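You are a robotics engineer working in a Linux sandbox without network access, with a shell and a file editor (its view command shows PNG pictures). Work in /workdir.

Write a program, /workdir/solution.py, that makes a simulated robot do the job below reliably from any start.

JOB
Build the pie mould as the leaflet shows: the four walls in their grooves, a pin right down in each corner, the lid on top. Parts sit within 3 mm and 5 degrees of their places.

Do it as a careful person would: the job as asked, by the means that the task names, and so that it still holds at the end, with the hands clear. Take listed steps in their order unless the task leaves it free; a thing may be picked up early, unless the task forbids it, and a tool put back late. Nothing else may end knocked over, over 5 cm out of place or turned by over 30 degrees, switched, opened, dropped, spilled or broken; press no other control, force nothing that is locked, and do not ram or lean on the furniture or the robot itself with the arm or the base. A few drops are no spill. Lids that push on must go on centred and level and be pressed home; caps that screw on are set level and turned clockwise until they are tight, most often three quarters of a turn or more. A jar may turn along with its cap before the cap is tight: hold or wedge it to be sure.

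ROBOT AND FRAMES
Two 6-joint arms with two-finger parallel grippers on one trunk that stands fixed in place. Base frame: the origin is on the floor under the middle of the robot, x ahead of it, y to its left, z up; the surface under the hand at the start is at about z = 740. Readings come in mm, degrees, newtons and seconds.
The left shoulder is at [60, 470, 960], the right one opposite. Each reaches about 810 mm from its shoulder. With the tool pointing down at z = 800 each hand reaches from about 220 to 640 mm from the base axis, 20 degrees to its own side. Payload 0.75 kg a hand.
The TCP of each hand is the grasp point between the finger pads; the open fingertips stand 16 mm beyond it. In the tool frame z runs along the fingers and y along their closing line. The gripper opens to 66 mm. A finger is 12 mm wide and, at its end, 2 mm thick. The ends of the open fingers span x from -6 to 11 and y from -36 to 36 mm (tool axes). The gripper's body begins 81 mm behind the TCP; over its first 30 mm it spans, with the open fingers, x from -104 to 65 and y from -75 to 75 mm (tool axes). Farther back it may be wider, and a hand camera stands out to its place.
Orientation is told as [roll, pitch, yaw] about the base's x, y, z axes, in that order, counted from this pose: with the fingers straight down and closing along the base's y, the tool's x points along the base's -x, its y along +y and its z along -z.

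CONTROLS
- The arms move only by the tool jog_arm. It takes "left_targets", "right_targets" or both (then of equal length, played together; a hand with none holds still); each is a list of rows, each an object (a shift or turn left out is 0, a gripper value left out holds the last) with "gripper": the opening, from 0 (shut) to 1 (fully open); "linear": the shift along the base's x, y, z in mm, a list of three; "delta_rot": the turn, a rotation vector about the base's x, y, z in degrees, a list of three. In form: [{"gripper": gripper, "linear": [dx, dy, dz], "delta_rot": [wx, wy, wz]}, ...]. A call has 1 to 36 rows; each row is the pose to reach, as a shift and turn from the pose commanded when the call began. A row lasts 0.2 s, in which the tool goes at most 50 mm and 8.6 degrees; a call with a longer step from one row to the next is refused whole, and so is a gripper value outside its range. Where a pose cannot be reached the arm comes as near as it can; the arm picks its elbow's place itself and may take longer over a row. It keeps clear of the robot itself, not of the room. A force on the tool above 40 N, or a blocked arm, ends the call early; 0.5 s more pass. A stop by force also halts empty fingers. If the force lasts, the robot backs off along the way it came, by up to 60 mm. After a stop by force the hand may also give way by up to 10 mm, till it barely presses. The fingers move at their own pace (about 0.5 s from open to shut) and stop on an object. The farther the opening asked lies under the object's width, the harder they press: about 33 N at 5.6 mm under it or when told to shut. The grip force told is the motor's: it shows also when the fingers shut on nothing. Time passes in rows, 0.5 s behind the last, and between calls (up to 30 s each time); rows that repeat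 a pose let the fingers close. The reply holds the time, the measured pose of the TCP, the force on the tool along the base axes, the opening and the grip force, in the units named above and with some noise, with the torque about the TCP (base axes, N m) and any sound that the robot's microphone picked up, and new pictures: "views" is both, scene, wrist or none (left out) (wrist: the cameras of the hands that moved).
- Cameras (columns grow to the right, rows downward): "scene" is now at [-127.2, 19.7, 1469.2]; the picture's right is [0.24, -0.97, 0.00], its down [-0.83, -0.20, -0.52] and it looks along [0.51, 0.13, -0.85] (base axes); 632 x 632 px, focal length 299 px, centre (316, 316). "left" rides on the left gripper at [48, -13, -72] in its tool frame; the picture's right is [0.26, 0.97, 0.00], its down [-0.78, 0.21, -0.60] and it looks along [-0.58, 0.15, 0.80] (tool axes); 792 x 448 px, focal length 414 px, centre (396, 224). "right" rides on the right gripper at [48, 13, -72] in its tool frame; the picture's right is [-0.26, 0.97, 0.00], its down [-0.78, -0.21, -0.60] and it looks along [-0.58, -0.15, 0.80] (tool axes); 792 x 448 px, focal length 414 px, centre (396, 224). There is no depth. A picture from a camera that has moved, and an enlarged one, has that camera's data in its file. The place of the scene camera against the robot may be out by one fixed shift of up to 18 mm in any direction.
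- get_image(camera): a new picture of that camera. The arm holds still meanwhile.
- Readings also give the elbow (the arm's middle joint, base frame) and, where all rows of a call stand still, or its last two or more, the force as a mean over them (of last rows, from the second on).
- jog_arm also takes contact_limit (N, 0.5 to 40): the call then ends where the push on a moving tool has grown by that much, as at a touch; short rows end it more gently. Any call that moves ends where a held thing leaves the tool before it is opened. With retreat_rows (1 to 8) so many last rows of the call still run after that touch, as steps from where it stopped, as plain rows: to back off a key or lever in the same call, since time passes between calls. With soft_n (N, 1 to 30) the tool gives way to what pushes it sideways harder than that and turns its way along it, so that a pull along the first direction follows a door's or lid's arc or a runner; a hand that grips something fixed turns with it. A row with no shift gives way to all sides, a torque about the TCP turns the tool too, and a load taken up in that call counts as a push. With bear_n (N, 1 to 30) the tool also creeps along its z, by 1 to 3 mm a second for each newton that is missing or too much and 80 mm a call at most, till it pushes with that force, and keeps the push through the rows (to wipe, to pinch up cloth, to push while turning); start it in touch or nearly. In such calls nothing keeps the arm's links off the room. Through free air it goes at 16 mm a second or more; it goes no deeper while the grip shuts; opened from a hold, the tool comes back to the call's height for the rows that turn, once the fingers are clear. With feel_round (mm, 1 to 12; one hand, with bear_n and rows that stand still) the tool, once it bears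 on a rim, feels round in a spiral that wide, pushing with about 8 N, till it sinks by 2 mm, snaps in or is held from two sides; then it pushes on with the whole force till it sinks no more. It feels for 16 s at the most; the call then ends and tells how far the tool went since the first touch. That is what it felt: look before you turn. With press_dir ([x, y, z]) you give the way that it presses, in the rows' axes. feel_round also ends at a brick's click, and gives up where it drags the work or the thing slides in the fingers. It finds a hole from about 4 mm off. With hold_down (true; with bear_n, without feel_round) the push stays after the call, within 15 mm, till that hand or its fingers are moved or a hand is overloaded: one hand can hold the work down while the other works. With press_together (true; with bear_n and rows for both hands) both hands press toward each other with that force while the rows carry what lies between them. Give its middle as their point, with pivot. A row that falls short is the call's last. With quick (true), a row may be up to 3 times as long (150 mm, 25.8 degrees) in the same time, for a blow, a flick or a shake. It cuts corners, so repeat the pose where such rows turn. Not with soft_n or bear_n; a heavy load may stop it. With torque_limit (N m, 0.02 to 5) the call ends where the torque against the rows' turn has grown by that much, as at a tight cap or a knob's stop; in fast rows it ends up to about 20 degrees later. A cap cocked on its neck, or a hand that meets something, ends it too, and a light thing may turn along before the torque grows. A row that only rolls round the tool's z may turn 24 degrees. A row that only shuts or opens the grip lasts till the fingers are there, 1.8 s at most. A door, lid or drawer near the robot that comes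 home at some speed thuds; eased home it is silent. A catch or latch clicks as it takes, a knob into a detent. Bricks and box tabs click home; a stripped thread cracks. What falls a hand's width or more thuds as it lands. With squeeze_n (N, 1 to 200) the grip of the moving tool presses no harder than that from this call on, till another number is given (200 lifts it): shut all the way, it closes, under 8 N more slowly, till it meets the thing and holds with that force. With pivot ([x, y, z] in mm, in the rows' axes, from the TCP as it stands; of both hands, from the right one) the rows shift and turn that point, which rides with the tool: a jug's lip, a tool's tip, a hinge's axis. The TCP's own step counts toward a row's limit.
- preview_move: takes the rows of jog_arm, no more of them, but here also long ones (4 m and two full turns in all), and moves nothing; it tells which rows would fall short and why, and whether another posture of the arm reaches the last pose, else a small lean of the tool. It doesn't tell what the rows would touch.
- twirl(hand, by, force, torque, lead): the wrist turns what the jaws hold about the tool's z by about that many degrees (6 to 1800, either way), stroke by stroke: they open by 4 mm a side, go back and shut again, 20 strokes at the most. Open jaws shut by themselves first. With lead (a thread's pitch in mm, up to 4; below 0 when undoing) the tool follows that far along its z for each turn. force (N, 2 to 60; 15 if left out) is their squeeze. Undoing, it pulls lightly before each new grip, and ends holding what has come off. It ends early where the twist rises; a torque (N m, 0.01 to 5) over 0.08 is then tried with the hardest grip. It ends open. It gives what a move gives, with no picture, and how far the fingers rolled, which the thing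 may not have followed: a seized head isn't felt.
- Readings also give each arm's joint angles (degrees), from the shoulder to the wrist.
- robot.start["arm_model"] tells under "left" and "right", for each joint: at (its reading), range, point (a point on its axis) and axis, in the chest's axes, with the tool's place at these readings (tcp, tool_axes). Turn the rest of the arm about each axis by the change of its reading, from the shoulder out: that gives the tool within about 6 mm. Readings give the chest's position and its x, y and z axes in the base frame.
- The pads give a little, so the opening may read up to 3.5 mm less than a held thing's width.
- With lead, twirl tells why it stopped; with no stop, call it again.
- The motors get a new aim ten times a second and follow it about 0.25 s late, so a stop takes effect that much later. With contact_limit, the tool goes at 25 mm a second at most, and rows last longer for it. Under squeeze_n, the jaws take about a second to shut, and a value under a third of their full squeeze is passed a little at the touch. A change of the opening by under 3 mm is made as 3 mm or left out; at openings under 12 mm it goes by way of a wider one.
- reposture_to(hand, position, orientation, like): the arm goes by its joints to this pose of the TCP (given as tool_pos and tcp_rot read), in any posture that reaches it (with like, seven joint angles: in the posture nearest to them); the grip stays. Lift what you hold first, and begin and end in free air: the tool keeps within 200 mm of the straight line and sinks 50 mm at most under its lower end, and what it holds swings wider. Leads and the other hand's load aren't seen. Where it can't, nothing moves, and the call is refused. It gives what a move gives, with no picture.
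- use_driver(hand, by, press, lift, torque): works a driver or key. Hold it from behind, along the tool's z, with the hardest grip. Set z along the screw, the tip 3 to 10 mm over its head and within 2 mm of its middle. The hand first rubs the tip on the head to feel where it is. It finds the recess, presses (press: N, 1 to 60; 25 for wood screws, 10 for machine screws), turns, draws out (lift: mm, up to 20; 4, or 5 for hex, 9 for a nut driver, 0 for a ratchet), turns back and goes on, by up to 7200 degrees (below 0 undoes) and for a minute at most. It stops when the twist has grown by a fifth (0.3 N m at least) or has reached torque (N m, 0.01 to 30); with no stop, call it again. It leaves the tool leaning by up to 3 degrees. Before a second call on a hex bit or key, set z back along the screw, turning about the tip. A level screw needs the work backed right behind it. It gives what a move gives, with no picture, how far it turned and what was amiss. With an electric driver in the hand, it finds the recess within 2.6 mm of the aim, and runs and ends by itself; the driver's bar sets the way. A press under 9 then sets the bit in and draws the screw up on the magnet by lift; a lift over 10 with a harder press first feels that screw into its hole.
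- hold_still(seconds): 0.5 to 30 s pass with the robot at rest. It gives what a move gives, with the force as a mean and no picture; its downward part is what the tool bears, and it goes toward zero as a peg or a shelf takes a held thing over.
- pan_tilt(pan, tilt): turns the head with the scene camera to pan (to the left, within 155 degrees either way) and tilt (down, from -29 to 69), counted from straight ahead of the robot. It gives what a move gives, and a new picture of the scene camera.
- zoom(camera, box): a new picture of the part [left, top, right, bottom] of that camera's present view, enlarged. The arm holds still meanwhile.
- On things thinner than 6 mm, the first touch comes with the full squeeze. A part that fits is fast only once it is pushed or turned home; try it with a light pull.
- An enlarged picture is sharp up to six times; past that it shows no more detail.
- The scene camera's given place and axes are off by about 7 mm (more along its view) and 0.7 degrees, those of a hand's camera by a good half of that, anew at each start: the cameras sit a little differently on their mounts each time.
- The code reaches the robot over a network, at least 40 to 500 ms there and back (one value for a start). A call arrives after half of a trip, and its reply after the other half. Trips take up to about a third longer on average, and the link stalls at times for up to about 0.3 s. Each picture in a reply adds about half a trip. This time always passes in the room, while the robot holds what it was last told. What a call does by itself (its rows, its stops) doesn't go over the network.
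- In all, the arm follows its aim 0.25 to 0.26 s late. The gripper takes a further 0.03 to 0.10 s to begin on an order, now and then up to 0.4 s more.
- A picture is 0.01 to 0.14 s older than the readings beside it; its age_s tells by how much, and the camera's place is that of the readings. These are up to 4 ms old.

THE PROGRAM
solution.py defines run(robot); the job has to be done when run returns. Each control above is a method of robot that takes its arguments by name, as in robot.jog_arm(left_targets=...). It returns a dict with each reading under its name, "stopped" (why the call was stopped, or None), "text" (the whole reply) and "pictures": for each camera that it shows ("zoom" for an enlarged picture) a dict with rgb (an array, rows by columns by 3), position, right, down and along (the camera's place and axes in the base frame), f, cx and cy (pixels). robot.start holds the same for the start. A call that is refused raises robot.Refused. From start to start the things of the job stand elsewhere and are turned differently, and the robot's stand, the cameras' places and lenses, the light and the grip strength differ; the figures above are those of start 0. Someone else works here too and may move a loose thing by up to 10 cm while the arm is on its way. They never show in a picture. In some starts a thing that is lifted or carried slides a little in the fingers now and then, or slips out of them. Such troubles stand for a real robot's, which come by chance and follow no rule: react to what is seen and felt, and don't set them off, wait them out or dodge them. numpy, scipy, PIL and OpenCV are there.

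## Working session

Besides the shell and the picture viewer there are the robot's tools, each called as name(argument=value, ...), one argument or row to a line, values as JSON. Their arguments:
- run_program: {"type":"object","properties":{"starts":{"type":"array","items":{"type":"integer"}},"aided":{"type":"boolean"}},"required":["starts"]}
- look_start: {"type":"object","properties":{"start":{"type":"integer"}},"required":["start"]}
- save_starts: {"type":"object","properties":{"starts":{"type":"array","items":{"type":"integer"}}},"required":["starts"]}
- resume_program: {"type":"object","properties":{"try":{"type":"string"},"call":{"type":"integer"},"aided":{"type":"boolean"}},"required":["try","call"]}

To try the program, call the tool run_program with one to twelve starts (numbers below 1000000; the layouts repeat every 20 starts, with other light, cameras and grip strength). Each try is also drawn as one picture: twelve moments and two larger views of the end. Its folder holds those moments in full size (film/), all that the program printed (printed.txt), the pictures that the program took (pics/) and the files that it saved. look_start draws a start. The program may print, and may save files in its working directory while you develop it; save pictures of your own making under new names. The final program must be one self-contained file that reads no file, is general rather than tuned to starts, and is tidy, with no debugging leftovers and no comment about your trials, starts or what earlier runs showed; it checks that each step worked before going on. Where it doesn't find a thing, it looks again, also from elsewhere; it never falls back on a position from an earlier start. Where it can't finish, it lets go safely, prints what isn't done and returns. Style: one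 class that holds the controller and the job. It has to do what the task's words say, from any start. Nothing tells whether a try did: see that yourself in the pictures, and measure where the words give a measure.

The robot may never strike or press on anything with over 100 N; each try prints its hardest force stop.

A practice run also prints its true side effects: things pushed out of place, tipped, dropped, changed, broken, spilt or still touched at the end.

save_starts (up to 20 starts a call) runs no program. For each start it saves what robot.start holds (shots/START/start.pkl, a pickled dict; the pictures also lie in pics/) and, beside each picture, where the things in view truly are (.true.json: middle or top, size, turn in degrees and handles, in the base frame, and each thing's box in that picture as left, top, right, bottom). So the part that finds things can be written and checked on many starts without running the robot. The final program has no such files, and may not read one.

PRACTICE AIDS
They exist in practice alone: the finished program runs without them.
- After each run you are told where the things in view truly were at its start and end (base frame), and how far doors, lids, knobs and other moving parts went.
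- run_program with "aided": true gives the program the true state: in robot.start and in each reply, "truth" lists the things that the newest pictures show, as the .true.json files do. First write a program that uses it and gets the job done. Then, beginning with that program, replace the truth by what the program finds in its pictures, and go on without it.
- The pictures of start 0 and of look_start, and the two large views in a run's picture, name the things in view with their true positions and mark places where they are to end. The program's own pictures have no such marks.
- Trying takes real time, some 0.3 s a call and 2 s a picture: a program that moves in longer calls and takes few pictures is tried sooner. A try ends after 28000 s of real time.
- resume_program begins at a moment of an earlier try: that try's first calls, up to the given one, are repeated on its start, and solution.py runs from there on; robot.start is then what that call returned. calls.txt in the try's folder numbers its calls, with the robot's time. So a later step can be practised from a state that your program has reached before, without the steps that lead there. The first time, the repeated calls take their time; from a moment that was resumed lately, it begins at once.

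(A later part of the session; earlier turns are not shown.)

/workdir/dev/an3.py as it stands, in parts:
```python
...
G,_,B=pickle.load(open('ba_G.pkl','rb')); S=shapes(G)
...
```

View /tmp/m.png

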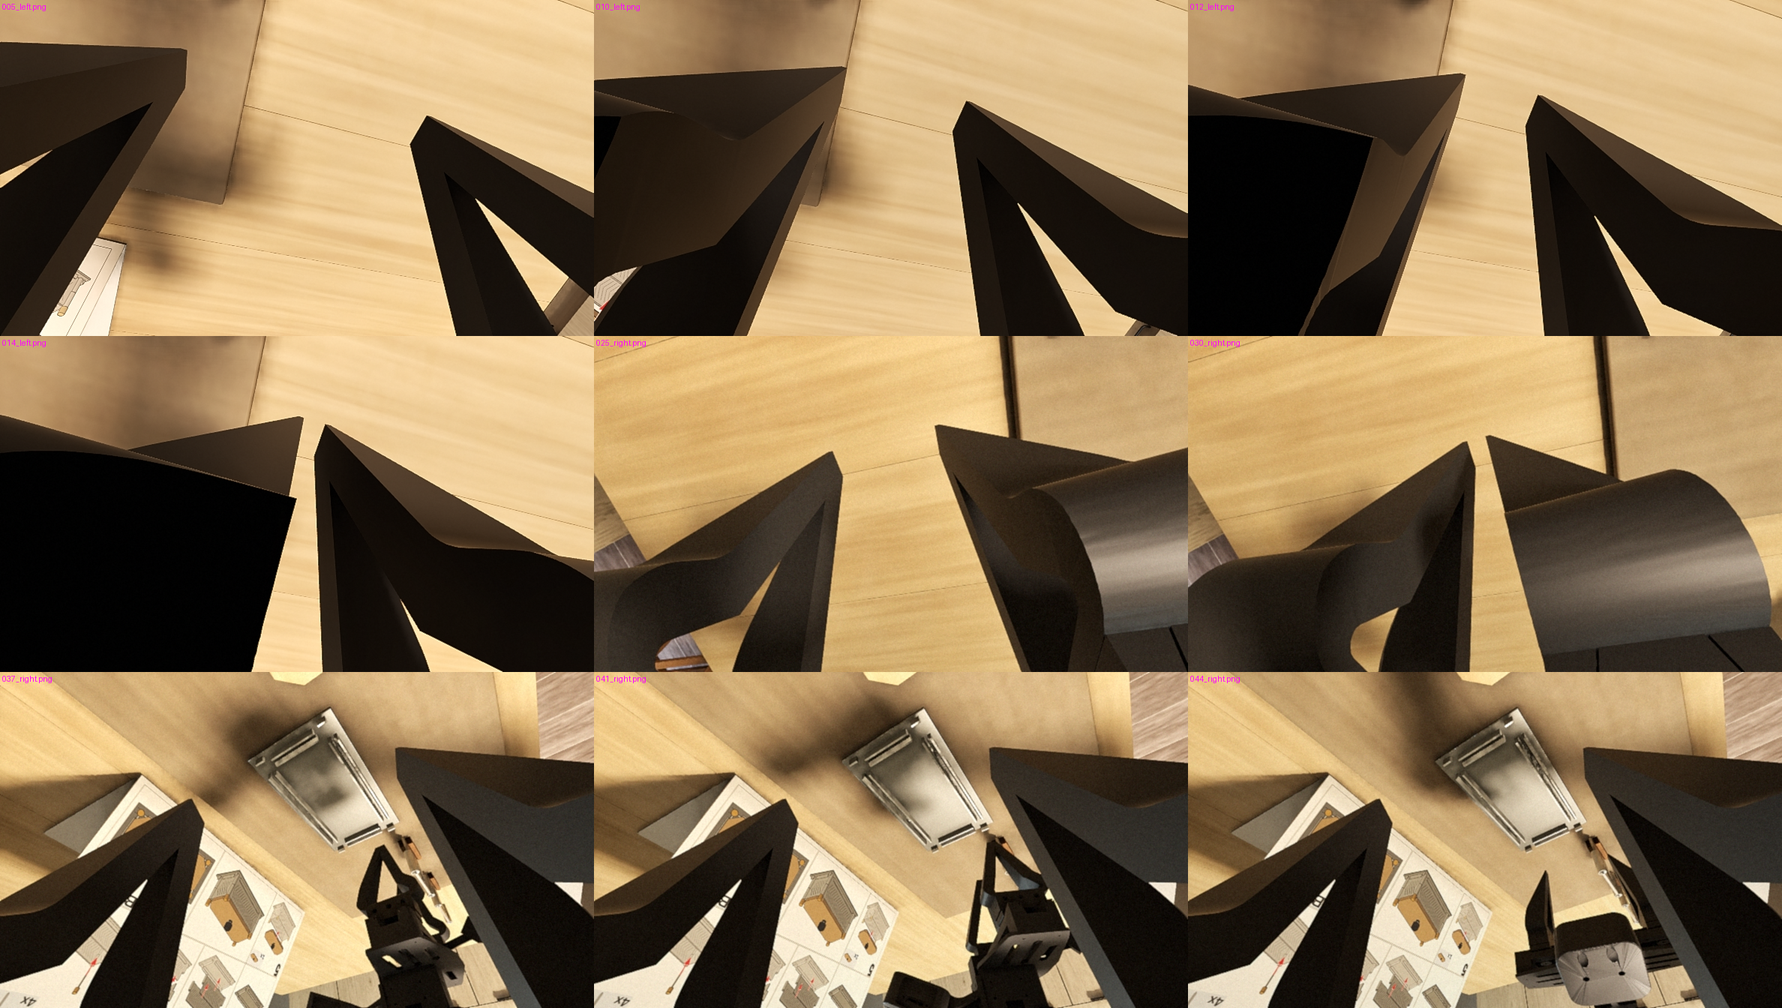

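```bash
cd /workdir; ls -la . dev runs; cat dev/kin.py; cat dev/x_common.py; cat dev/x_j.py
```

```text
.:
total 36
drwxr-xr-x  7 agent agent 4096 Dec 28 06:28 .
drwxr-xr-x 22 root  root  4096 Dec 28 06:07 ..
drwxr-xr-x  2 agent agent 4096 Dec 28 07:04 dev
drwxr-xr-x  2 agent agent 4096 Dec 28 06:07 pics
drwxr-xr-x  9 agent agent 4096 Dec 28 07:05 runs
drwxr-xr-x 22 agent agent 4096 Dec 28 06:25 shots
-rw-r--r--  1 agent agent 5769 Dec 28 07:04 solution.py
drwxr-xr-x  3 agent agent 4096 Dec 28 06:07 start0

dev:
total 176
drwxr-xr-x 2 agent agent  4096 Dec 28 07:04 .
drwxr-xr-x 7 agent agent  4096 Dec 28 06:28 ..
-rw-r--r-- 1 agent agent 84546 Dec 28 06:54 an3.pkl
-rw-r--r-- 1 agent agent  1290 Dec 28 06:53 an3.py
-rw-r--r-- 1 agent agent  1643 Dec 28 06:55 an3b.py
-rw-r--r-- 1 agent agent  1983 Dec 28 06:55 an3c.py
-rw-r--r-- 1 agent agent   839 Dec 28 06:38 ba1.py
-rw-r--r-- 1 agent agent  3040 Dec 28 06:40 ba2.py
-rw-r--r-- 1 agent agent  8127 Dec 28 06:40 ba_G.pkl
-rw-r--r-- 1 agent agent  4894 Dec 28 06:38 ba_init.pkl
-rw-r--r-- 1 agent agent  1495 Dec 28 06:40 kin.py
-rw-r--r-- 1 agent agent   810 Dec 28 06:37 mont.py
-rw-r--r-- 1 agent agent 10315 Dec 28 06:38 vis0.py
-rw-r--r-- 1 agent agent  1070 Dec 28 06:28 x1.py
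-rw-r--r-- 1 agent agent  1393 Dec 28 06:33 x2.py
-rw-r--r-- 1 agent agent  1853 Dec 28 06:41 x3.py
-rw-r--r-- 1 agent agent  1496 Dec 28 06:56 x4.py
-rw-r--r-- 1 agent agent   730 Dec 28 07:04 x5.py
-rw-r--r-- 1 agent agent  2310 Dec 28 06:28 x_common.py
-rw-r--r-- 1 agent agent  1234 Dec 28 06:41 x_j.py

runs:
total 36
drwxr-xr-x 9 agent agent 4096 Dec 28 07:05 .
drwxr-xr-x 7 agent agent 4096 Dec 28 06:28 ..
drwxr-xr-x 4 agent agent 4096 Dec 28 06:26 002_start8
drwxr-xr-x 4 agent agent 4096 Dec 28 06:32 003_start0
drwxr-xr-x 4 agent agent 4096 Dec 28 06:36 004_start6
drwxr-xr-x 4 agent agent 4096 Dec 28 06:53 005_start11
drwxr-xr-x 4 agent agent 4096 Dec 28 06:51 005_start4
drwxr-xr-x 4 agent agent 4096 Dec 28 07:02 006_start11
drwxr-xr-x 4 agent agent 4096 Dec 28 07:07 007_start4
import numpy as np
from scipy.spatial.transform import Rotation as Rot
def rx(a): c,s=np.cos(a),np.sin(a); return np.array([[1,0,0],[0,c,-s],[0,s,c]])
def ry(a): c,s=np.cos(a),np.sin(a); return np.array([[c,0,s],[0,1,0],[-s,0,c]])
def rz(a): c,s=np.cos(a),np.sin(a); return np.array([[c,-s,0],[s,c,0],[0,0,1]])
UP=np.array([59.55,0,300.]); FORE=300.; HAND=199.7
def fk(h,q,frames=False):
    s=1 if h=='right' else -1; a=np.radians(q)
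    S=np.array([60,-470.*s,960]); R1=rz(s*a[0]); R2=R1@ry(a[1]); E=S+R2@UP; R3=R2@ry(a[2]); W=E+R3[:,2]*FORE
    R4=R3@rz(s*a[3]); R5=R4@ry(a[4]); R6=R5@rz(s*a[5])
    T=np.eye(4); T[:3,:3]=R6; T[:3,3]=W+R6[:,2]*HAND
    if frames: return T,np.array([S,S,E,W,W,W]),np.array([s*R1[:,2],R1[:,1],R2[:,1],s*R3[:,2],R4[:,1],s*R5[:,2]])
    return T
def jac(h,q):
    T,P,A=fk(h,q,True); return np.r_[np.cross(A,T[:3,3]-P).T*np.pi/180,A.T]
def ik(h,T,flip=False):
    s=1 if h=='right' else -1; W=T[:3,3]-T[:3,2]*HAND-[60,-470.*s,960]
    az=np.arctan2(W[1],W[0]); d=np.linalg.norm(W); u=np.linalg.norm(UP); o=np.arctan2(UP[0],UP[2])
    if d>u+FORE: return None
    el=np.arctan2(np.hypot(W[0],W[1]),W[2]); a1=el-np.arccos((u*u+d*d-FORE**2)/(2*u*d))-o; a2=np.arccos((d*d-u*u-FORE**2)/(2*u*FORE))+o
    M=(rz(az)@ry(a1+a2)).T@T[:3,:3]; g=-1 if flip else 1
    a4=g*np.arccos(np.clip(M[2,2],-1,1)); a3=np.arctan2(g*M[1,2],g*M[0,2]); a5=np.arctan2(g*M[2,1],-g*M[2,0])
    return np.degrees([s*az,a1,a2,s*a3,a4,s*a5])
def q6(q): return np.array(q,float)[[0,1,3,4,5,6]]
import numpy as np, json, pickle
from scipy.spatial.transform import Rotation as Rot
R0=np.diag([-1.,1,-1])
def rpy2R(r): return Rot.from_euler('xyz',r,degrees=True).as_matrix()@R0
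def R2rpy(R): return Rot.from_matrix(R@R0).as_euler('xyz',degrees=True)
def rv(v): return Rot.from_rotvec(v,degrees=True).as_matrix()
def toolR(az,tilt,roll=0):
    return rv([0,0,az])@rv([0,-tilt,0])@R0@rv([0,0,roll])
CAMP={'left':np.array([48.,-13,-72]),'right':np.array([48.,13,-72])}
CAMA={'left':np.array([-.58,.15,.8]),'right':np.array([-.58,-.15,.8])}
def proj(p, X):
    d=np.array(X,float)-p['position']
    z=d@p['along']
    return p['cx']+p['f']*(d@p['right'])/z, p['cy']+p['f']*(d@p['down'])/z
class X:
    def __init__(s,robot):
        s.r=robot; s.o=robot.start; s.log=[]
        s.cmd={h:s.pose(h) for h in ('left','right')}
    def pose(s,h): return np.array(s.o[h+'_tool_pos'],float),rpy2R(s.o[h+'_tcp_rot'])
    def keep(s,o,tag=''):
        if 'left_tool_pos' in o: s.o=o
        s.log.append((tag,{k:v for k,v in o.items() if k not in('pictures',)}))
        return o
    def go(s,h,p,R,grip=None,hold=0,speed=40,**kw):
        p0,Rc=s.cmd[h]; d=np.array(p,float)-p0; w=Rot.from_matrix(R@Rc.T).as_rotvec(degrees=True)
        n=int(max(1,np.ceil(np.linalg.norm(d)/speed),np.ceil(np.linalg.norm(w)/7.5)))
        rows=[{'linear':(d*min(1,(i+1)/n)).tolist(),'delta_rot':(w*min(1,(i+1)/n)).tolist()} for i in range(n+hold)]
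        if grip is not None:
            for r in rows: r['gripper']=grip
        o=s.keep(s.r.jog_arm(**{h+'_targets':rows},**kw),'go')
        s.cmd[h]=(np.array(p,float),R)
        pm,Rm=s.pose(h)
        print(h,'go',np.round(p,1),'err',np.round(pm-p,1),np.round(Rot.from_matrix(Rm@R.T).as_rotvec(degrees=True),1),'F',o[h+'_ft_force'],'q',o[h+'_joint angles'],o['stopped'] or '')
        return o
    def view(s,h,target,d,R):
        p=np.array(target,float)-R@(CAMP[h]+d*CAMA[h]/np.linalg.norm(CAMA[h]))
        s.go(h,p,R,hold=2)
        return s.r.get_image(camera=h)['pictures'][h]
    def zoom(s,cam,pic,X,w):
        u,v=proj(pic,X); H,W=pic['rgb'].shape[:2]; hh=w*H/W
        u=np.clip(u,w,W-w); v=np.clip(v,hh,H-hh)
        return s.r.zoom(camera=cam,box=[int(u-w),int(v-hh),int(u+w),int(v+hh)])['pictures']['zoom']
    def done(s): pickle.dump(s.log,open('log.pkl','wb'))
class XJ(X):
    def qm(s,h):
        T=np.eye(4); T[:3,3],T[:3,:3]=s.pose(h); return ik(h,T,s.o[h+'_joint angles'][5]<0)
    def init(s):
        s.qc={h:s.qm(h) for h in ('left','right')}
    def path(s,h,Q,grip=None,tag='',**kw):
        T0=fk(h,s.qc[h]); rows=[]
        for q in Q:
            T=fk(h,q); rows.append({'linear':(T[:3,3]-T0[:3,3]).tolist(),'delta_rot':Rot.from_matrix(T[:3,:3]@T0[:3,:3].T).as_rotvec(degrees=True).tolist()})
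            if grip is not None: rows[-1]['gripper']=grip
        o=s.r.jog_arm(**{h+'_targets':rows},**kw); s.qc[h]=np.array(Q[-1]); s.keep(o,(tag,h,s.qc[h].copy())); return o
    def goq(s,h,q,hold=1,**kw):
        q0=s.qc[h]; Ts=[fk(h,q0+(q-q0)*t) for t in np.linspace(0,1,21)]
        n=max(max(np.linalg.norm(a[:3,3]-b[:3,3])/42,np.degrees(Rot.from_matrix(a[:3,:3]@b[:3,:3].T).magnitude())/7.5) for a,b in zip(Ts,Ts[1:]))*20
        n=int(np.ceil(max(n,1))); Q=[q0+(q-q0)*min(1,(i+1)/n) for i in range(n+hold)]
        while len(Q)>36: s.path(h,Q[:30]); Q=Q[30:]
        return s.path(h,Q,**kw)
    def shot(s,h,tag=''):
        o=s.r.get_image(camera=h); s.log.append((('pic',h,tag,s.qc[h].copy()),dict(s.o,pictures=o['pictures'],reply={k:v for k,v in o.items() if k!='pictures'})))
```

```bash
cd /workdir; cat dev/vis0.py
```

```text
# offline toolkit for measuring the geometry
import numpy as np, cv2, json, glob
from PIL import Image
from scipy.spatial import ConvexHull
from scipy.spatial.transform import Rotation as Rot
def T_(R=None,t=(0,0,0)):
    T=np.eye(4); T[:3,:3]=np.eye(3) if R is None else R; T[:3,3]=t; return T
def ex(d): return T_(Rot.from_rotvec(d[3:],degrees=True).as_matrix(),d[:3])
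def lg(T): return np.r_[T[:3,3],Rot.from_matrix(T[:3,:3]).as_rotvec(degrees=True)]
def ap(T,P): return P@T[:3,:3].T+T[:3,3]
inv=np.linalg.inv
class Shape:
    def __init__(s,solid=True): s.segs=[]; s.tubes=[]; s.solids=[]; s.solid=solid
    def line(s,*P): s.segs+= [(a,b) for a,b in zip(P,P[1:])]
    def loop(s,P): s.line(*P,P[0])
    def hull(s,P,sh=0.15):
        if not s.solid: return
        P=np.array(P,float); E=np.unique(ConvexHull(P).equations.round(6),axis=0); E[:,3]+=sh
        s.solids.append(E)
    def prism(s,P,v):
        P=np.array(P,float); Q=P+v; s.loop(list(P)); s.loop(list(Q))
        for a,b in zip(P,Q): s.line(a,b)
        s.hull(np.r_[P,Q])
    def box(s,x0,x1,y0,y1,z0,z1): s.prism([(x0,y0,z0),(x1,y0,z0),(x1,y1,z0),(x0,y1,z0)],(0,0,z1-z0))
    def circle(s,x,y,z,r,n=20):
        a=np.arange(n)*2*np.pi/n; return np.c_[x+r*np.cos(a),y+r*np.sin(a),np.full(n,z)]
    def ring(s,x,y,z,r): s.loop(list(s.circle(x,y,z,r*1.008)))
    def tube(s,x,y,r,z0,z1,top=True,bot=True):
        s.tubes.append((x,y,r,z0,z1))
        if bot: s.ring(x,y,z0,r)
        if top: s.ring(x,y,z1,r)
        s.hull(np.r_[s.circle(x,y,z0,r,12),s.circle(x,y,z1,r,12)])
    def outline(s,c):
        out=[np.array(s.segs,float).reshape(-1,2,3)]
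        for x,y,r,z0,z1 in s.tubes:
            d=c[:2]-(x,y); a=np.arctan2(d[1],d[0]); b=np.arccos(min(1,r/np.hypot(*d)))
            for e in (a-b,a+b):
                p=(x+r*np.cos(e),y+r*np.sin(e)); out.append([[(*p,z0),(*p,z1)]])
        return np.concatenate(out)
G0=dict(bx=54,by=104,bz=3.5,gap=2.,rt=5.,rm=3.5,rh1=10.,rh=14.,ll=75.,sl=25.,sg=96.,st=99.,sm=97.5,sw=5.,sh1=10.,sh=14.,gx=40.,gy=90.,
 bdx0=-200,bdx1=140,bdy=345,bdz=-12,pbx=12.,pby=85.,pbz=30.,pbcx=-165.,pbcy=-237.5,rky=20.,rkz=14.,rk0=2.,rk1=7.,
 wt=1.5,wl=83.5,ws=33.5,wh=72.,kr=5.5,kz0=35.5,kz1=36.5,kh=2.5,kc=4.3,kd=2.,wch=2.,
 pr=2.,hr=6.5,hz=64.,hz1=79.5,lx=43.,ly=93.,lcx=27.,lcy=77.,lz0=8.,lz1=16.,nr=7.,nz=26.,br=13.,bz1=41.)
def shapes(G,solid=True):
    g=type('g',(),G); S={}
    s=S['kit']=Shape(solid)
    s.loop([(-g.bx,-g.by,g.bz),(g.bx,-g.by,g.bz),(g.bx,g.by,g.bz),(-g.bx,g.by,g.bz)]); s.hull([(a*g.bx,b*g.by,z) for a in(-1,1) for b in(-1,1) for z in (0,g.bz)])
    prof=[(g.gap,4),(g.rt,4),(g.rt,g.rh),(g.rm,g.rh),(g.gap,g.rh1)]
    for a in(-1,1):
        for b in(-1,1):
            s.prism([(a*g.gx+b*u,-g.ll,z) for u,z in prof],(0,2*g.ll,0))
            s.prism([(-g.sl,a*g.gy+b*u,z) for u,z in prof],(2*g.sl,0,0))
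            s.prism([(a*g.gx-g.sw,b*u,z) for u,z in [(g.sg,4),(g.st,4),(g.st,g.sh),(g.sm,g.sh),(g.sg,g.sh1)]],(2*g.sw,0,0))
    s.box(g.bdx0,g.bdx1,-g.bdy,g.bdy,g.bdz,0)
    s.box(g.pbcx-g.pbx,g.pbcx+g.pbx,g.pbcy-g.pby,g.pbcy+g.pby,0,g.pbz)
    for x,y in RACKS:
        for b in (-1,1): s.box(x+b*g.rk0,x+b*g.rk1,y-g.rky,y+g.rky,0,g.rkz)
    for name,half,k,z0,z1 in (('long',g.wl,90,0,g.kz0),('short',g.ws,40,g.kz1,g.wh)):
        s=S[name]=Shape(solid)
        c=g.wch if name=='long' else 0.01
        s.prism([(-g.wt,y,z) for y,z in [(-half,0),(half,0),(half,g.wh-c),(half-c,g.wh),(-half+c,g.wh),(-half,g.wh-c)]],(2*g.wt,0,0))
        for b in(-1,1):
            s.tube(0,b*k,g.kr,z0,z1); s.ring(0,b*k,z1,g.kc)
    s=S['pin']=Shape(solid); s.tube(0,0,g.pr,0,g.hz,False,False); s.tube(0,0,g.hr,g.hz,g.hz1)
    s=S['lid']=Shape(solid)
    o=[(g.lx,g.lcy),(g.lcx,g.ly),(-g.lcx,g.ly),(-g.lx,g.lcy)]; o+=[(-a,-b) for a,b in o]
    s.prism([(a,b,g.lz0) for a,b in o],(0,0,g.lz1-g.lz0))
    s.tube(0,0,g.nr,g.lz1,g.nz,False); s.tube(0,0,g.br,g.nz,g.bz1)
    return S
RACKS=[(-165,235),(-105,235),(-45,295),(-45,173)]
def home():
    B=[('kit',np.eye(4))]
    for i,(x,y) in enumerate(RACKS): B.append(('long' if i<2 else 'short',T_(t=(x,y,0))))
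    for i in range(4): B.append(('pin',T_(t=(-165.5,-170-45*i,0))))
    B.append(('lid',T_(t=(-70,-235,0))))
    return B
class View:
    def __init__(s,path,origin):
        j=json.load(open(path.replace('.png','.json'))); s.path=path
        s.rgb=np.array(Image.open(path).convert('RGB')); s.H,s.W=s.rgb.shape[:2]
        R=np.c_[j['right'],j['down'],j['along']]; u,_,v=np.linalg.svd(R)
        s.T0=T_(u@v,np.array(j['position'])-origin); s.T=s.T0.copy()
        s.f,s.cx,s.cy=j['f'],j['cx'],j['cy']
        im=np.sqrt(s.rgb.astype(np.float32)+12)*2
        im=cv2.GaussianBlur(im,(0,0),0.8)
        s.gx=cv2.Scharr(im,-1,1,0)/32; s.gy=cv2.Scharr(im,-1,0,1)/32
        s.mask=None
    def proj(s,P,T=None):
        Q=ap(inv(s.T if T is None else T),P); return np.c_[s.cx+s.f*Q[:,0]/Q[:,2],s.cy+s.f*Q[:,1]/Q[:,2]]
def hidden(c,P,solids):
    h=np.zeros(len(P),bool); D=P-c
    for E in solids:
        num=-(E[:,:3]@c+E[:,3]); den=D@E[:,:3].T
        with np.errstate(all='ignore'): t=num/den
        a=np.where(den<0,t,0).max(1); b=np.where(den>0,t,1).min(1)
        h|=a<b
    return h
def samples(v,S,B,step=5,margin=0):
    c=v.T[:3,3]; out=[]
    for k,(n,T) in enumerate(B):
        seg=S[n].outline(ap(inv(T),c[None])[0]); Q=ap(inv(v.T)@T,seg)
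        N=np.array([(v.f,0,v.cx+margin),(-v.f,0,v.W-v.cx+margin),(0,v.f,v.cy+margin),(0,-v.f,v.H-v.cy+margin)])
        a=Q[:,0]@N.T; b=Q[:,1]@N.T
        with np.errstate(all='ignore'): t=a/(a-b)
        t0=np.where(a<0,np.where(b<0,2,t),0).max(1); t1=np.where(b<0,t,1).min(1)
        i=np.nonzero(t1>t0)[0]
        A=Q[i,0]+t0[i,None]*(Q[i,1]-Q[i,0]); Bq=Q[i,0]+t1[i,None]*(Q[i,1]-Q[i,0])
        L=v.f*np.linalg.norm(A[:,:2]/A[:,2:]-Bq[:,:2]/Bq[:,2:],axis=1)
        m=np.floor(L/step+(i*0.618)%1).astype(int)
        idx=np.repeat(i,m); fr=np.concatenate([(np.arange(q)+.5)/q for q in m]+[[]])
        fr=t0[idx]+fr*(t1-t0)[idx]
        P=ap(T,seg[idx,0]+fr[:,None]*(seg[idx,1]-seg[idx,0])); d=(seg[idx,1]-seg[idx,0])@T[:3,:3].T
        out.append((np.full(len(idx),k),idx,fr,P,d/np.linalg.norm(d,axis=1)[:,None]))
    k,idx,fr,P,d=[np.concatenate(x) for x in zip(*out)]
    h=np.zeros(len(P),bool)
    for n,T in B:
        Ti=inv(T); h|=hidden(ap(Ti,c[None])[0],ap(Ti,P),S[n].solids)
    uv=v.proj(P)
    if v.mask is not None: h|=v.mask[np.clip(uv[:,1].astype(int),0,v.H-1),np.clip(uv[:,0].astype(int),0,v.W-1)]>0
    k,idx,fr,P,d,uv=[x[~h] for x in (k,idx,fr,P,d,uv)]
    t=v.proj(P+0.05*d)-uv; t/=np.linalg.norm(t,axis=1)[:,None]
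    return dict(k=k,idx=idx,fr=fr,P=P,uv=uv,n=np.c_[-t[:,1],t[:,0]])
def profile(v,uv,n,R):
    s=np.arange(-R,R+1); t=np.c_[n[:,1],-n[:,0]]; gn=0; gt=0
    for o in (-1.5,0,1.5):
        m=((uv+o*t-.5)[:,None]+s[None,:,None]*n[:,None]).astype(np.float32)
        gx=cv2.remap(v.gx,m,None,cv2.INTER_LINEAR); gy=cv2.remap(v.gy,m,None,cv2.INTER_LINEAR)
        gn=gn+gx*n[:,0,None,None]+gy*n[:,1,None,None]; gt=gt+gx*t[:,0,None,None]+gy*t[:,1,None,None]
    return np.linalg.norm(gn,axis=2)/3,np.linalg.norm(gt,axis=2)/3
def cands(v,uv,n,R):
    g,gt=profile(v,uv,n,R)
    a,b,c=g[:,:-2],g[:,1:-1],g[:,2:]
    pk=(b>a)&(b>=c); e=np.maximum(b-2*gt[:,1:-1],0)
    w=np.where(pk,e*e/(e*e+0.5**2),0)
    pos=np.arange(-R+1,R)+np.where(pk,0.5*(a-c)/np.minimum(a-2*b+c,-1e-6),0)
    return pos,w
def jcam(v,P,n):
    Q=ap(inv(v.T),P); z=Q[:,2]
    gq=np.c_[n[:,0]/z,n[:,1]/z,-(n[:,0]*Q[:,0]+n[:,1]*Q[:,1])/z**2]*v.f
    return -np.c_[gq,np.cross(Q,gq)*np.pi/180],gq@v.T[:3,:3].T
def assign(pos,w,pred,sig):
    d=pos-pred[:,None]; p=w*np.exp(-d*d/(2*sig*sig)); sp=p.sum(1)
    return (p*pos).sum(1)/(sp+1e-9),sp/(sp+0.15),np.log1p(sp/0.15)
def refine(v,S,B,sigs=(4,3,2,1.5,1.2,1,1),prior=(15,15,15,4,4,4)):
    for rep in range(2):
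        m=samples(v,S,B)
        if len(m['P'])<10: return 0,0
        pos,w=cands(v,m['uv'],m['n'],14); J,_=jcam(v,m['P'],m['n']); x=np.zeros(6); Pi=np.diag(1/np.array(prior,float)**2)
        for sg in (sigs if rep==0 else (1.5,1,1)):
            for it in range(3):
                z,c,sc=assign(pos,w,J@x,sg); W=c/(sg*sg*4)
                x=np.linalg.solve(J.T@(J*W[:,None])+Pi,J.T@(W*z))
        v.T=v.T@ex(x)
    return sc.mean(),len(sc)
def omaps(v,down,blur):
    out=[]
    for k in range(12):
        a=k*np.pi/12; gn=np.linalg.norm(v.gx*np.cos(a)+v.gy*np.sin(a),axis=2); gt=np.linalg.norm(-v.gx*np.sin(a)+v.gy*np.cos(a),axis=2)
        e=np.maximum(gn-2*gt,0); e=(e*e/(e*e+.7**2)).astype(np.float32)
        e=cv2.GaussianBlur(e,(0,0),blur)-0.7*cv2.GaussianBlur(e,(0,0),blur*5)
        out.append(cv2.resize(e,(v.W//down,v.H//down),interpolation=cv2.INTER_AREA))
    return np.array(out)
def search(v,S,B,R=60,down=2,rolls=np.arange(-6,6.1,1.5),dz=(-12,-6,0,6,12),top=8):
    M=np.pad(omaps(v,down,1.5),((0,0),(200,200),(200,200))); r=R//down
    win=np.lib.stride_tricks.sliding_window_view(M,(2*r+1,2*r+1),axis=(1,2))
    m=samples(v,S,B,step=7,margin=20); T0=v.T.copy(); hyp=[]
    o=np.round(np.arctan2(m['n'][:,1],m['n'][:,0])/np.pi*12).astype(int)%12
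    for ro in rolls:
        for z in dz:
            T=T0@ex([0,0,z,0,0,ro]); uv=np.clip((v.proj(m['P'],T)/down).astype(int),-100,[v.W//down+90,v.H//down+90])+200-r
            sc=win[o,uv[:,1],uv[:,0]].sum(0); i,j=np.unravel_index(sc.argmax(),sc.shape)
            hyp.append((sc.max(),T@ex([0,0,0,np.degrees((i-r)*down/v.f),-np.degrees((j-r)*down/v.f),0])))
    hyp.sort(key=lambda h:-h[0]); res=[]
    for _,T in hyp[:top]:
        v.T=T; s,n=refine(v,S,B); res.append((s*n**.5,s,n,v.T))
    b=max(res,key=lambda r:r[0]); v.T=b[3]; return b[1:3]
def overlay(v,S,B,scale=1):
    im=cv2.resize(v.rgb,None,fx=scale,fy=scale,interpolation=cv2.INTER_CUBIC); m=samples(v,S,B,step=4)
    for u in m['uv']*scale-.5: cv2.circle(im,(int(u[0]*16),int(u[1]*16)),10,(0,255,255),-1,cv2.LINE_AA,4)
    cv2.putText(im,v.path.split('/')[-1],(3,12),0,.45,(255,0,255))
    return im
def sheet(ims,cols,out='/tmp/m.png',scale=1):
    h=max(i.shape[0] for i in ims); w=max(i.shape[1] for i in ims); W=np.zeros((h*((len(ims)+cols-1)//cols),w*cols,3),np.uint8)
    for k,i in enumerate(ims): W[k//cols*h:k//cols*h+i.shape[0],k%cols*w:k%cols*w+i.shape[1]]=i
    if scale!=1: W=cv2.resize(W,None,fx=scale,fy=scale,interpolation=cv2.INTER_AREA)
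    Image.fromarray(W).save(out)
```

View /workdir/start0/pics/000_scene.png

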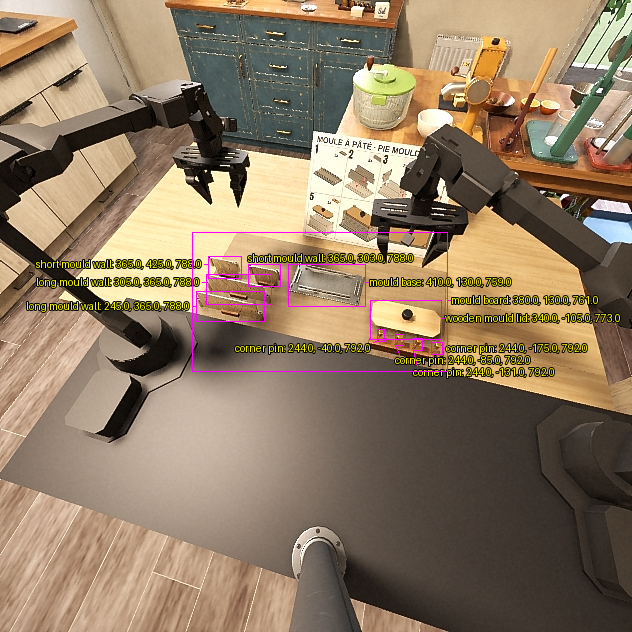

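View /workdir/start0/pics/000_left.png

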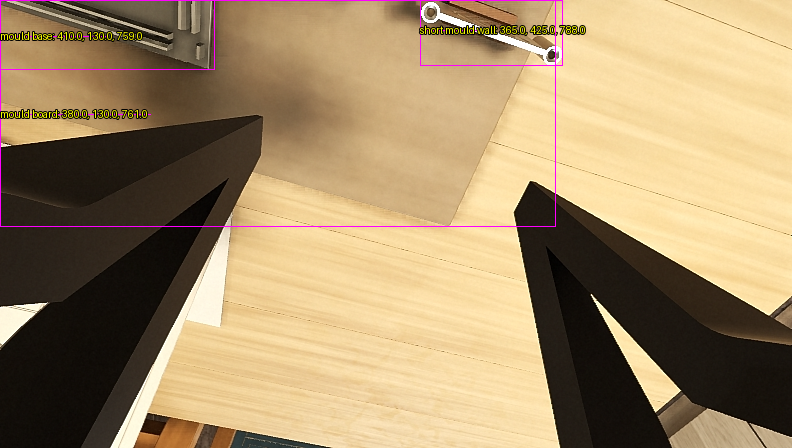

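```bash
cd /workdir; ls runs/007_start4/pics | head -100; cat dev/x5.py; cat dev/an3.py dev/an3b.py dev/an3c.py; python -c "
import pickle; G,_,_=pickle.load(open('dev/ba_G.pkl','rb')); print({k:round(float(v),2) for k,v in G.items()})"; cat shots/0/pics/000_scene.true.json 2>/dev/null | head -c 3000; ls shots/0 shots/0/pics
```

```text
000_left.json
000_left.png
000_right.json
000_right.png
000_scene.json
000_scene.png
005_left.json
005_left.png
007_left.json
007_left.png
010_left.json
010_left.png
012_left.json
012_left.png
014_left.json
014_left.png
017_left.json
017_left.png
020_right.json
020_right.png
023_right.json
023_right.png
025_right.json
025_right.png
027_right.json
027_right.png
030_right.json
030_right.png
032_right.json
032_right.png
037_right.json
037_right.png
038_left.json
038_left.png
041_right.json
041_right.png
042_left.json
042_left.png
044_right.json
044_right.png
045_left.json
045_left.png
def TT(R,p):
    T=np.eye(4); T[:3,:3]=R; T[:3,3]=p; return T
def run(robot):
    x=XJ(robot); x.init()
    for h,sg in (('left',1),('right',-1)):
        x.goq(h,ik(h,TT(toolR(0,-15),[470,sg*400,930])))
    for h in ('left','right'):
        for g in (1,.75,.5,.3,.1,0):
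            x.path(h,[x.qc[h]]*5,grip=g); x.shot(h,g)
        x.path(h,[x.qc[h]]*5,grip=1)
    # the right camera looks at the left hand, with the kit behind it
    x.goq('right',ik('right',TT(toolR(70,15),[400,-170,1000])))
    for az,tilt,g in ((0,0,1),(-30,0,1),(-100,0,1),(-100,-20,.3),(-160,0,0),(40,0,0)):
        x.goq('left',ik('left',TT(toolR(az,tilt),[430,60,880])),grip=g,hold=4); x.shot('right',('side',g)); x.shot('left',('own',g))
    x.done()
from vis0 import *
from kin import *
from x_common import rpy2R
import pickle
G,_,B=pickle.load(open('ba_G.pkl','rb')); S=shapes(G)
class V2(View):
    def __init__(s,p,origin):
        s.rgb=p['rgb']; s.H,s.W=s.rgb.shape[:2]; s.path='x'
        R=np.c_[p['right'],p['down'],p['along']]; u,_,v=np.linalg.svd(R)
        s.T0=T_(u@v,np.array(p['position'])-origin); s.T=s.T0.copy(); s.f,s.cx,s.cy=p['f'],p['cx'],p['cy']
        im=cv2.GaussianBlur(np.sqrt(s.rgb.astype(np.float32)+12)*2,(0,0),0.8)
        s.gx=cv2.Scharr(im,-1,1,0)/32; s.gy=cv2.Scharr(im,-1,0,1)/32
        s.mask=cv2.dilate(cv2.morphologyEx((s.rgb.max(2)<75).astype(np.uint8),cv2.MORPH_OPEN,np.ones((25,25))),np.ones((7,7)))
if __name__=='__main__':
  out={}
  for run,org in (('005_start4',(460,30,752)),('005_start11',(510,30,752))):
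    L=pickle.load(open(f'/workdir/runs/{run}/log.pkl','rb')); D=out[run]=[]
    for tag,o in L:
        if tag and tag[0]=='pic':
            h=tag[1]; v=V2(o['pictures'][h],np.array(org)); r=search(v,S,B,top=5)
            T=T_(rpy2R(o[h+'_tcp_rot']),o[h+'_tool_pos']); Tc=v.T0.copy(); Tc[:3,3]+=org; Tt=v.T.copy(); Tt[:3,3]+=org
            D.append(dict(h=h,tag=tag[2],qc=tag[3],T=T,Tc=Tc,Tt=Tt,r=r,F=o[h+'_ft_force'],tq=o[h+'_wrist_torque']))
  pickle.dump(out,open('an3.pkl','wb'))
import pickle
from kin import *
from vis0 import *
from scipy.optimize import least_squares
np.set_printoptions(suppress=True,linewidth=200,precision=2)
out=pickle.load(open('an3.pkl','rb'))
for run,D in out.items():
  for h in ('left','right'):
    d=[e for e in D if e['h']==h and e['tag']=='pose']
    X=np.array([lg(inv(e['T'])@e['Tc']) for e in d]); Tx=ex(X.mean(0)); print(run,h,'cam in tool',X.mean(0),X.std(0))
    Q=[ik(h,e['T']) for e in d]
    def err(A,B): return np.r_[A[:3,3]-B[:3,3],Rot.from_matrix(A[:3,:3]@B[:3,:3].T).as_rotvec(degrees=True)]
    def grav(q):
        T,P,A=fk(h,q,True); W=P[3]; E=P[2]
        ms=[((P[1]+E)/2,.8,1),((E+W)/2,.7,2),(W+T[:3,2]*90,.9,5)]
        return np.array([sum(np.cross(p-P[j],[0,0,-9.81*m])@A[j] for p,m,k in ms if k>=j) for j in range(6)])/1000
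    def res(x,mode):
        r=[]
        for e,q in zip(d,Q):
            dq=x[:6]+(x[12:18]*grav(q) if mode>0 else 0)
            T=fk(h,q+dq)@Tx@ex(x[6:12])
            r.append(err(e['Tt']@inv(Tx),T@inv(Tx))*[1,1,1,4,4,4])
        return np.r_[np.ravel(r),x*np.r_[[.1]*6,[.2]*3,[1]*3,[.1]*6]]
    for mode in (0,1):
        s=least_squares(res,np.zeros(18),args=(mode,),loss='soft_l1'); r=s.fun[:-18].reshape(-1,6)/[1,1,1,4,4,4]
        print(' mode',mode,s.x,'rms',r.std(0))
    Tx2=Tx@ex(s.x[6:12])
    if run=='005_start4':
      for e,q,rr in zip(d,Q,r): print('  ',np.round(q),err(e['Tt']@inv(Tx2),e['T']),ik(h,e['Tt']@inv(Tx2))-q,grav(q)[1:5],round(e['r'][0],2))
      for e in D:
        if e['h']==h and e['tag']!='pose':
            q=ik(h,e['T']); print(e['tag'],q-e['qc'],ik(h,e['Tt']@inv(Tx2))-q,err(e['Tt']@inv(Tx2),e['T']))
import pickle
from kin import *
from vis0 import *
from x_common import rpy2R
np.set_printoptions(suppress=True,linewidth=200,precision=2)
XN={}
for h in ('left','right'):
    X=[]
    for s in range(20):
        st=pickle.load(open(f'/workdir/shots/{s}/start.pkl','rb')); p=st['pictures'][h]
        R=np.c_[p['right'],p['down'],p['along']]; u,_,v=np.linalg.svd(R)
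        X.append(lg(inv(T_(rpy2R(st[h+'_tcp_rot']),st[h+'_tool_pos']))@T_(u@v,p['position'])))
    print(h,np.round(np.mean(X,0),3).tolist(),np.std(X,0)); XN[h]=ex(np.mean(X,0))
out=pickle.load(open('an3.pkl','rb'))
def err(A,B): return np.r_[A[:3,3]-B[:3,3],Rot.from_matrix(A[:3,:3]@B[:3,:3].T).as_rotvec(degrees=True)]
def grav(h,q):
    T,P,A=fk(h,q,True); W=P[3]; E=P[2]
    ms=[((P[1]+E)/2,.8,1),((E+W)/2,.7,2),(W+T[:3,2]*90,.9,5)]
    return np.array([sum(np.cross(p-P[j],[0,0,-9.81*m])@A[j] for p,m,k in ms if k>=j) for j in range(6)])/1000
from scipy.optimize import least_squares
for run,D in out.items():
  for h in ('left','right'):
    d=[e for e in D if e['h']==h and e['tag']=='pose']; Tx=XN[h]
    Ts=[e['Tc']@inv(Tx) for e in d]; Q=[ik(h,T) for T in Ts]; print(run,h)
    for mode in ('','s','sg','sk','sgk','sl','sglk'):
        def res(x):
            r=[]
            for e,q in zip(d,Q):
                dq=x[:6]+(x[12:18]*grav(h,q) if 'g' in mode else 0)+(x[24:30]*np.radians(q-[40,15,90,0,70,0]) if 'k' in mode else 0)
                T,P,A=fk(h,q+dq,True); T=T@Tx@ex(x[6:12])
                if 's' in mode: T[:3,3]+=x[18:21]
                if 'l' in mode: T[:3,3]+=x[21]*(P[2]-P[1])/300+x[22]*(P[3]-P[2])/300
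                r.append(err(e['Tt']@inv(Tx),T@inv(Tx))*[1,1,1,4,4,4])
            return np.r_[np.ravel(r),x*np.r_[[.05]*6,[.03]*3,[.3]*3,[.3]*6,[.02]*6,[.1]*6]]
        s=least_squares(res,np.zeros(30)); r=s.fun[:-30].reshape(-1,6)/[1,1,1,4,4,4]
        print('  ',mode.ljust(5),'rms',r.std(0),s.x[:12] if mode in('s','sglk') else '',s.x[12:] if mode in ('sglk',) else s.x[18:21])
{'bx': 53.18, 'by': 103.35, 'bz': 2.92, 'gap': 1.78, 'rt': 5.84, 'rm': 3.76, 'rh1': 10.96, 'rh': 14.04, 'll': 76.04, 'sl': 27.04, 'sg': 96.06, 'st': 100.17, 'sm': 98.08, 'sw': 5.04, 'sh1': 10.98, 'sh': 14.05, 'gx': 40.0, 'gy': 90.0, 'bdx0': -200.73, 'bdx1': 137.99, 'bdy': 344.84, 'bdz': -9.21, 'pbx': 12.08, 'pby': 87.85, 'pbz': 30.34, 'pbcx': -165.19, 'pbcy': -237.98, 'rky': 24.99, 'rkz': 13.93, 'rk0': 3.9, 'rk1': 9.99, 'wt': 1.59, 'wl': 83.82, 'ws': 33.85, 'wh': 72.0, 'kr': 5.52, 'kz0': 36.11, 'kz1': 36.55, 'kh': 2.5, 'kc': 4.1, 'kd': 2.0, 'wch': 1.98, 'pr': 1.98, 'hr': 6.37, 'hz': 64.86, 'hz1': 80.08, 'lx': 42.66, 'ly': 92.8, 'lcx': 23.88, 'lcy': 74.24, 'lz0': 8.0, 'lz1': 16.96, 'nr': 7.61, 'nz': 28.31, 'br': 13.72, 'bz1': 40.44}
{"time_s": 0.0, "things": [{"name": "long mould wall", "centre": [245.0, 365.0, 788.0], "size": [191.0, 11.0, 72.0], "yaw": -90.0, "tilt": 0, "foot_top_z": [752.0, 824.0], "box": [196, 291, 264, 321]}, {"name": "short mould wall", "centre": [365.0, 425.0, 788.0], "size": [91.0, 11.0, 72.0], "yaw": -90.0, "tilt": 0, "foot_top_z": [752.0, 824.0], "box": [208, 256, 241, 278]}, {"name": "long mould wall", "centre": [305.0, 365.0, 788.0], "size": [191.0, 11.0, 72.0], "yaw": -90.0, "tilt": 0, "foot_top_z": [752.0, 824.0], "box": [206, 274, 271, 304]}, {"name": "short mould wall", "centre": [365.0, 303.0, 788.0], "size": [91.0, 11.0, 72.0], "yaw": -90.0, "tilt": 0, "foot_top_z":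 [752.0, 824.0], "box": [248, 264, 280, 286]}, {"name": "corner pin", "centre": [244.0, -40.0, 792.0], "size": [13.0, 13.0, 80.0], "yaw": -90.0, "tilt": 1, "foot_top_z": [752.0, 832.0], "box": [377, 329, 384, 341]}, {"name": "corner pin", "centre": [244.0, -85.0, 792.0], "size": [13.0, 13.0, 80.0], "yaw": -90.0, "tilt": 1, "foot_top_z": [752.0, 832.0], "box": [395, 334, 403, 345]}, {"name": "corner pin", "centre": [244.0, -131.0, 792.0], "size": [13.0, 13.0, 80.0], "yaw": -90.0, "tilt": 1, "foot_top_z": [752.0, 832.0], "box": [413, 338, 422, 350]}, {"name": "corner pin", "centre": [244.0, -175.0, 792.0], "size": [13.0, 13.0, 80.0], "yaw": -90.0, "tilt": 1, "foot_top_z": [752.0, 832.0], "box": [431, 342, 442, 354]}, {"name": "wooden mould lid", "centre": [340.0, -105.0, 773.0], "size": [186.0, 86.0, 42.0], "yaw": -90.0, "tilt": 0, "foot_top_z": [752.0, 794.0], "box": [370, 300, 441, 339]}, {"name": "mould board", "centre": [380.0, 130.0, 761.0], "size": [690.0, 340.0, 42.0], "yaw": -90.0, "tilt": 0, "foot_top_z": [740.0, 782.0], "box": [192, 232, 447, 371]}, {"name": "mould base", "centre": [410.0, 130.0, 759.0], "size": [208.0, 108.0, 14.0], "yaw": -90.0, "tilt": 0, "foot_top_z": [752.0, 766.0], "box": [288, 264, 365, 306]}]}shots/0:
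pics
start.pkl

shots/0/pics:
000_left.json
000_left.png
000_left.true.json
000_right.json
000_right.png
000_right.true.json
000_scene.json
000_scene.png
000_scene.true.json
```

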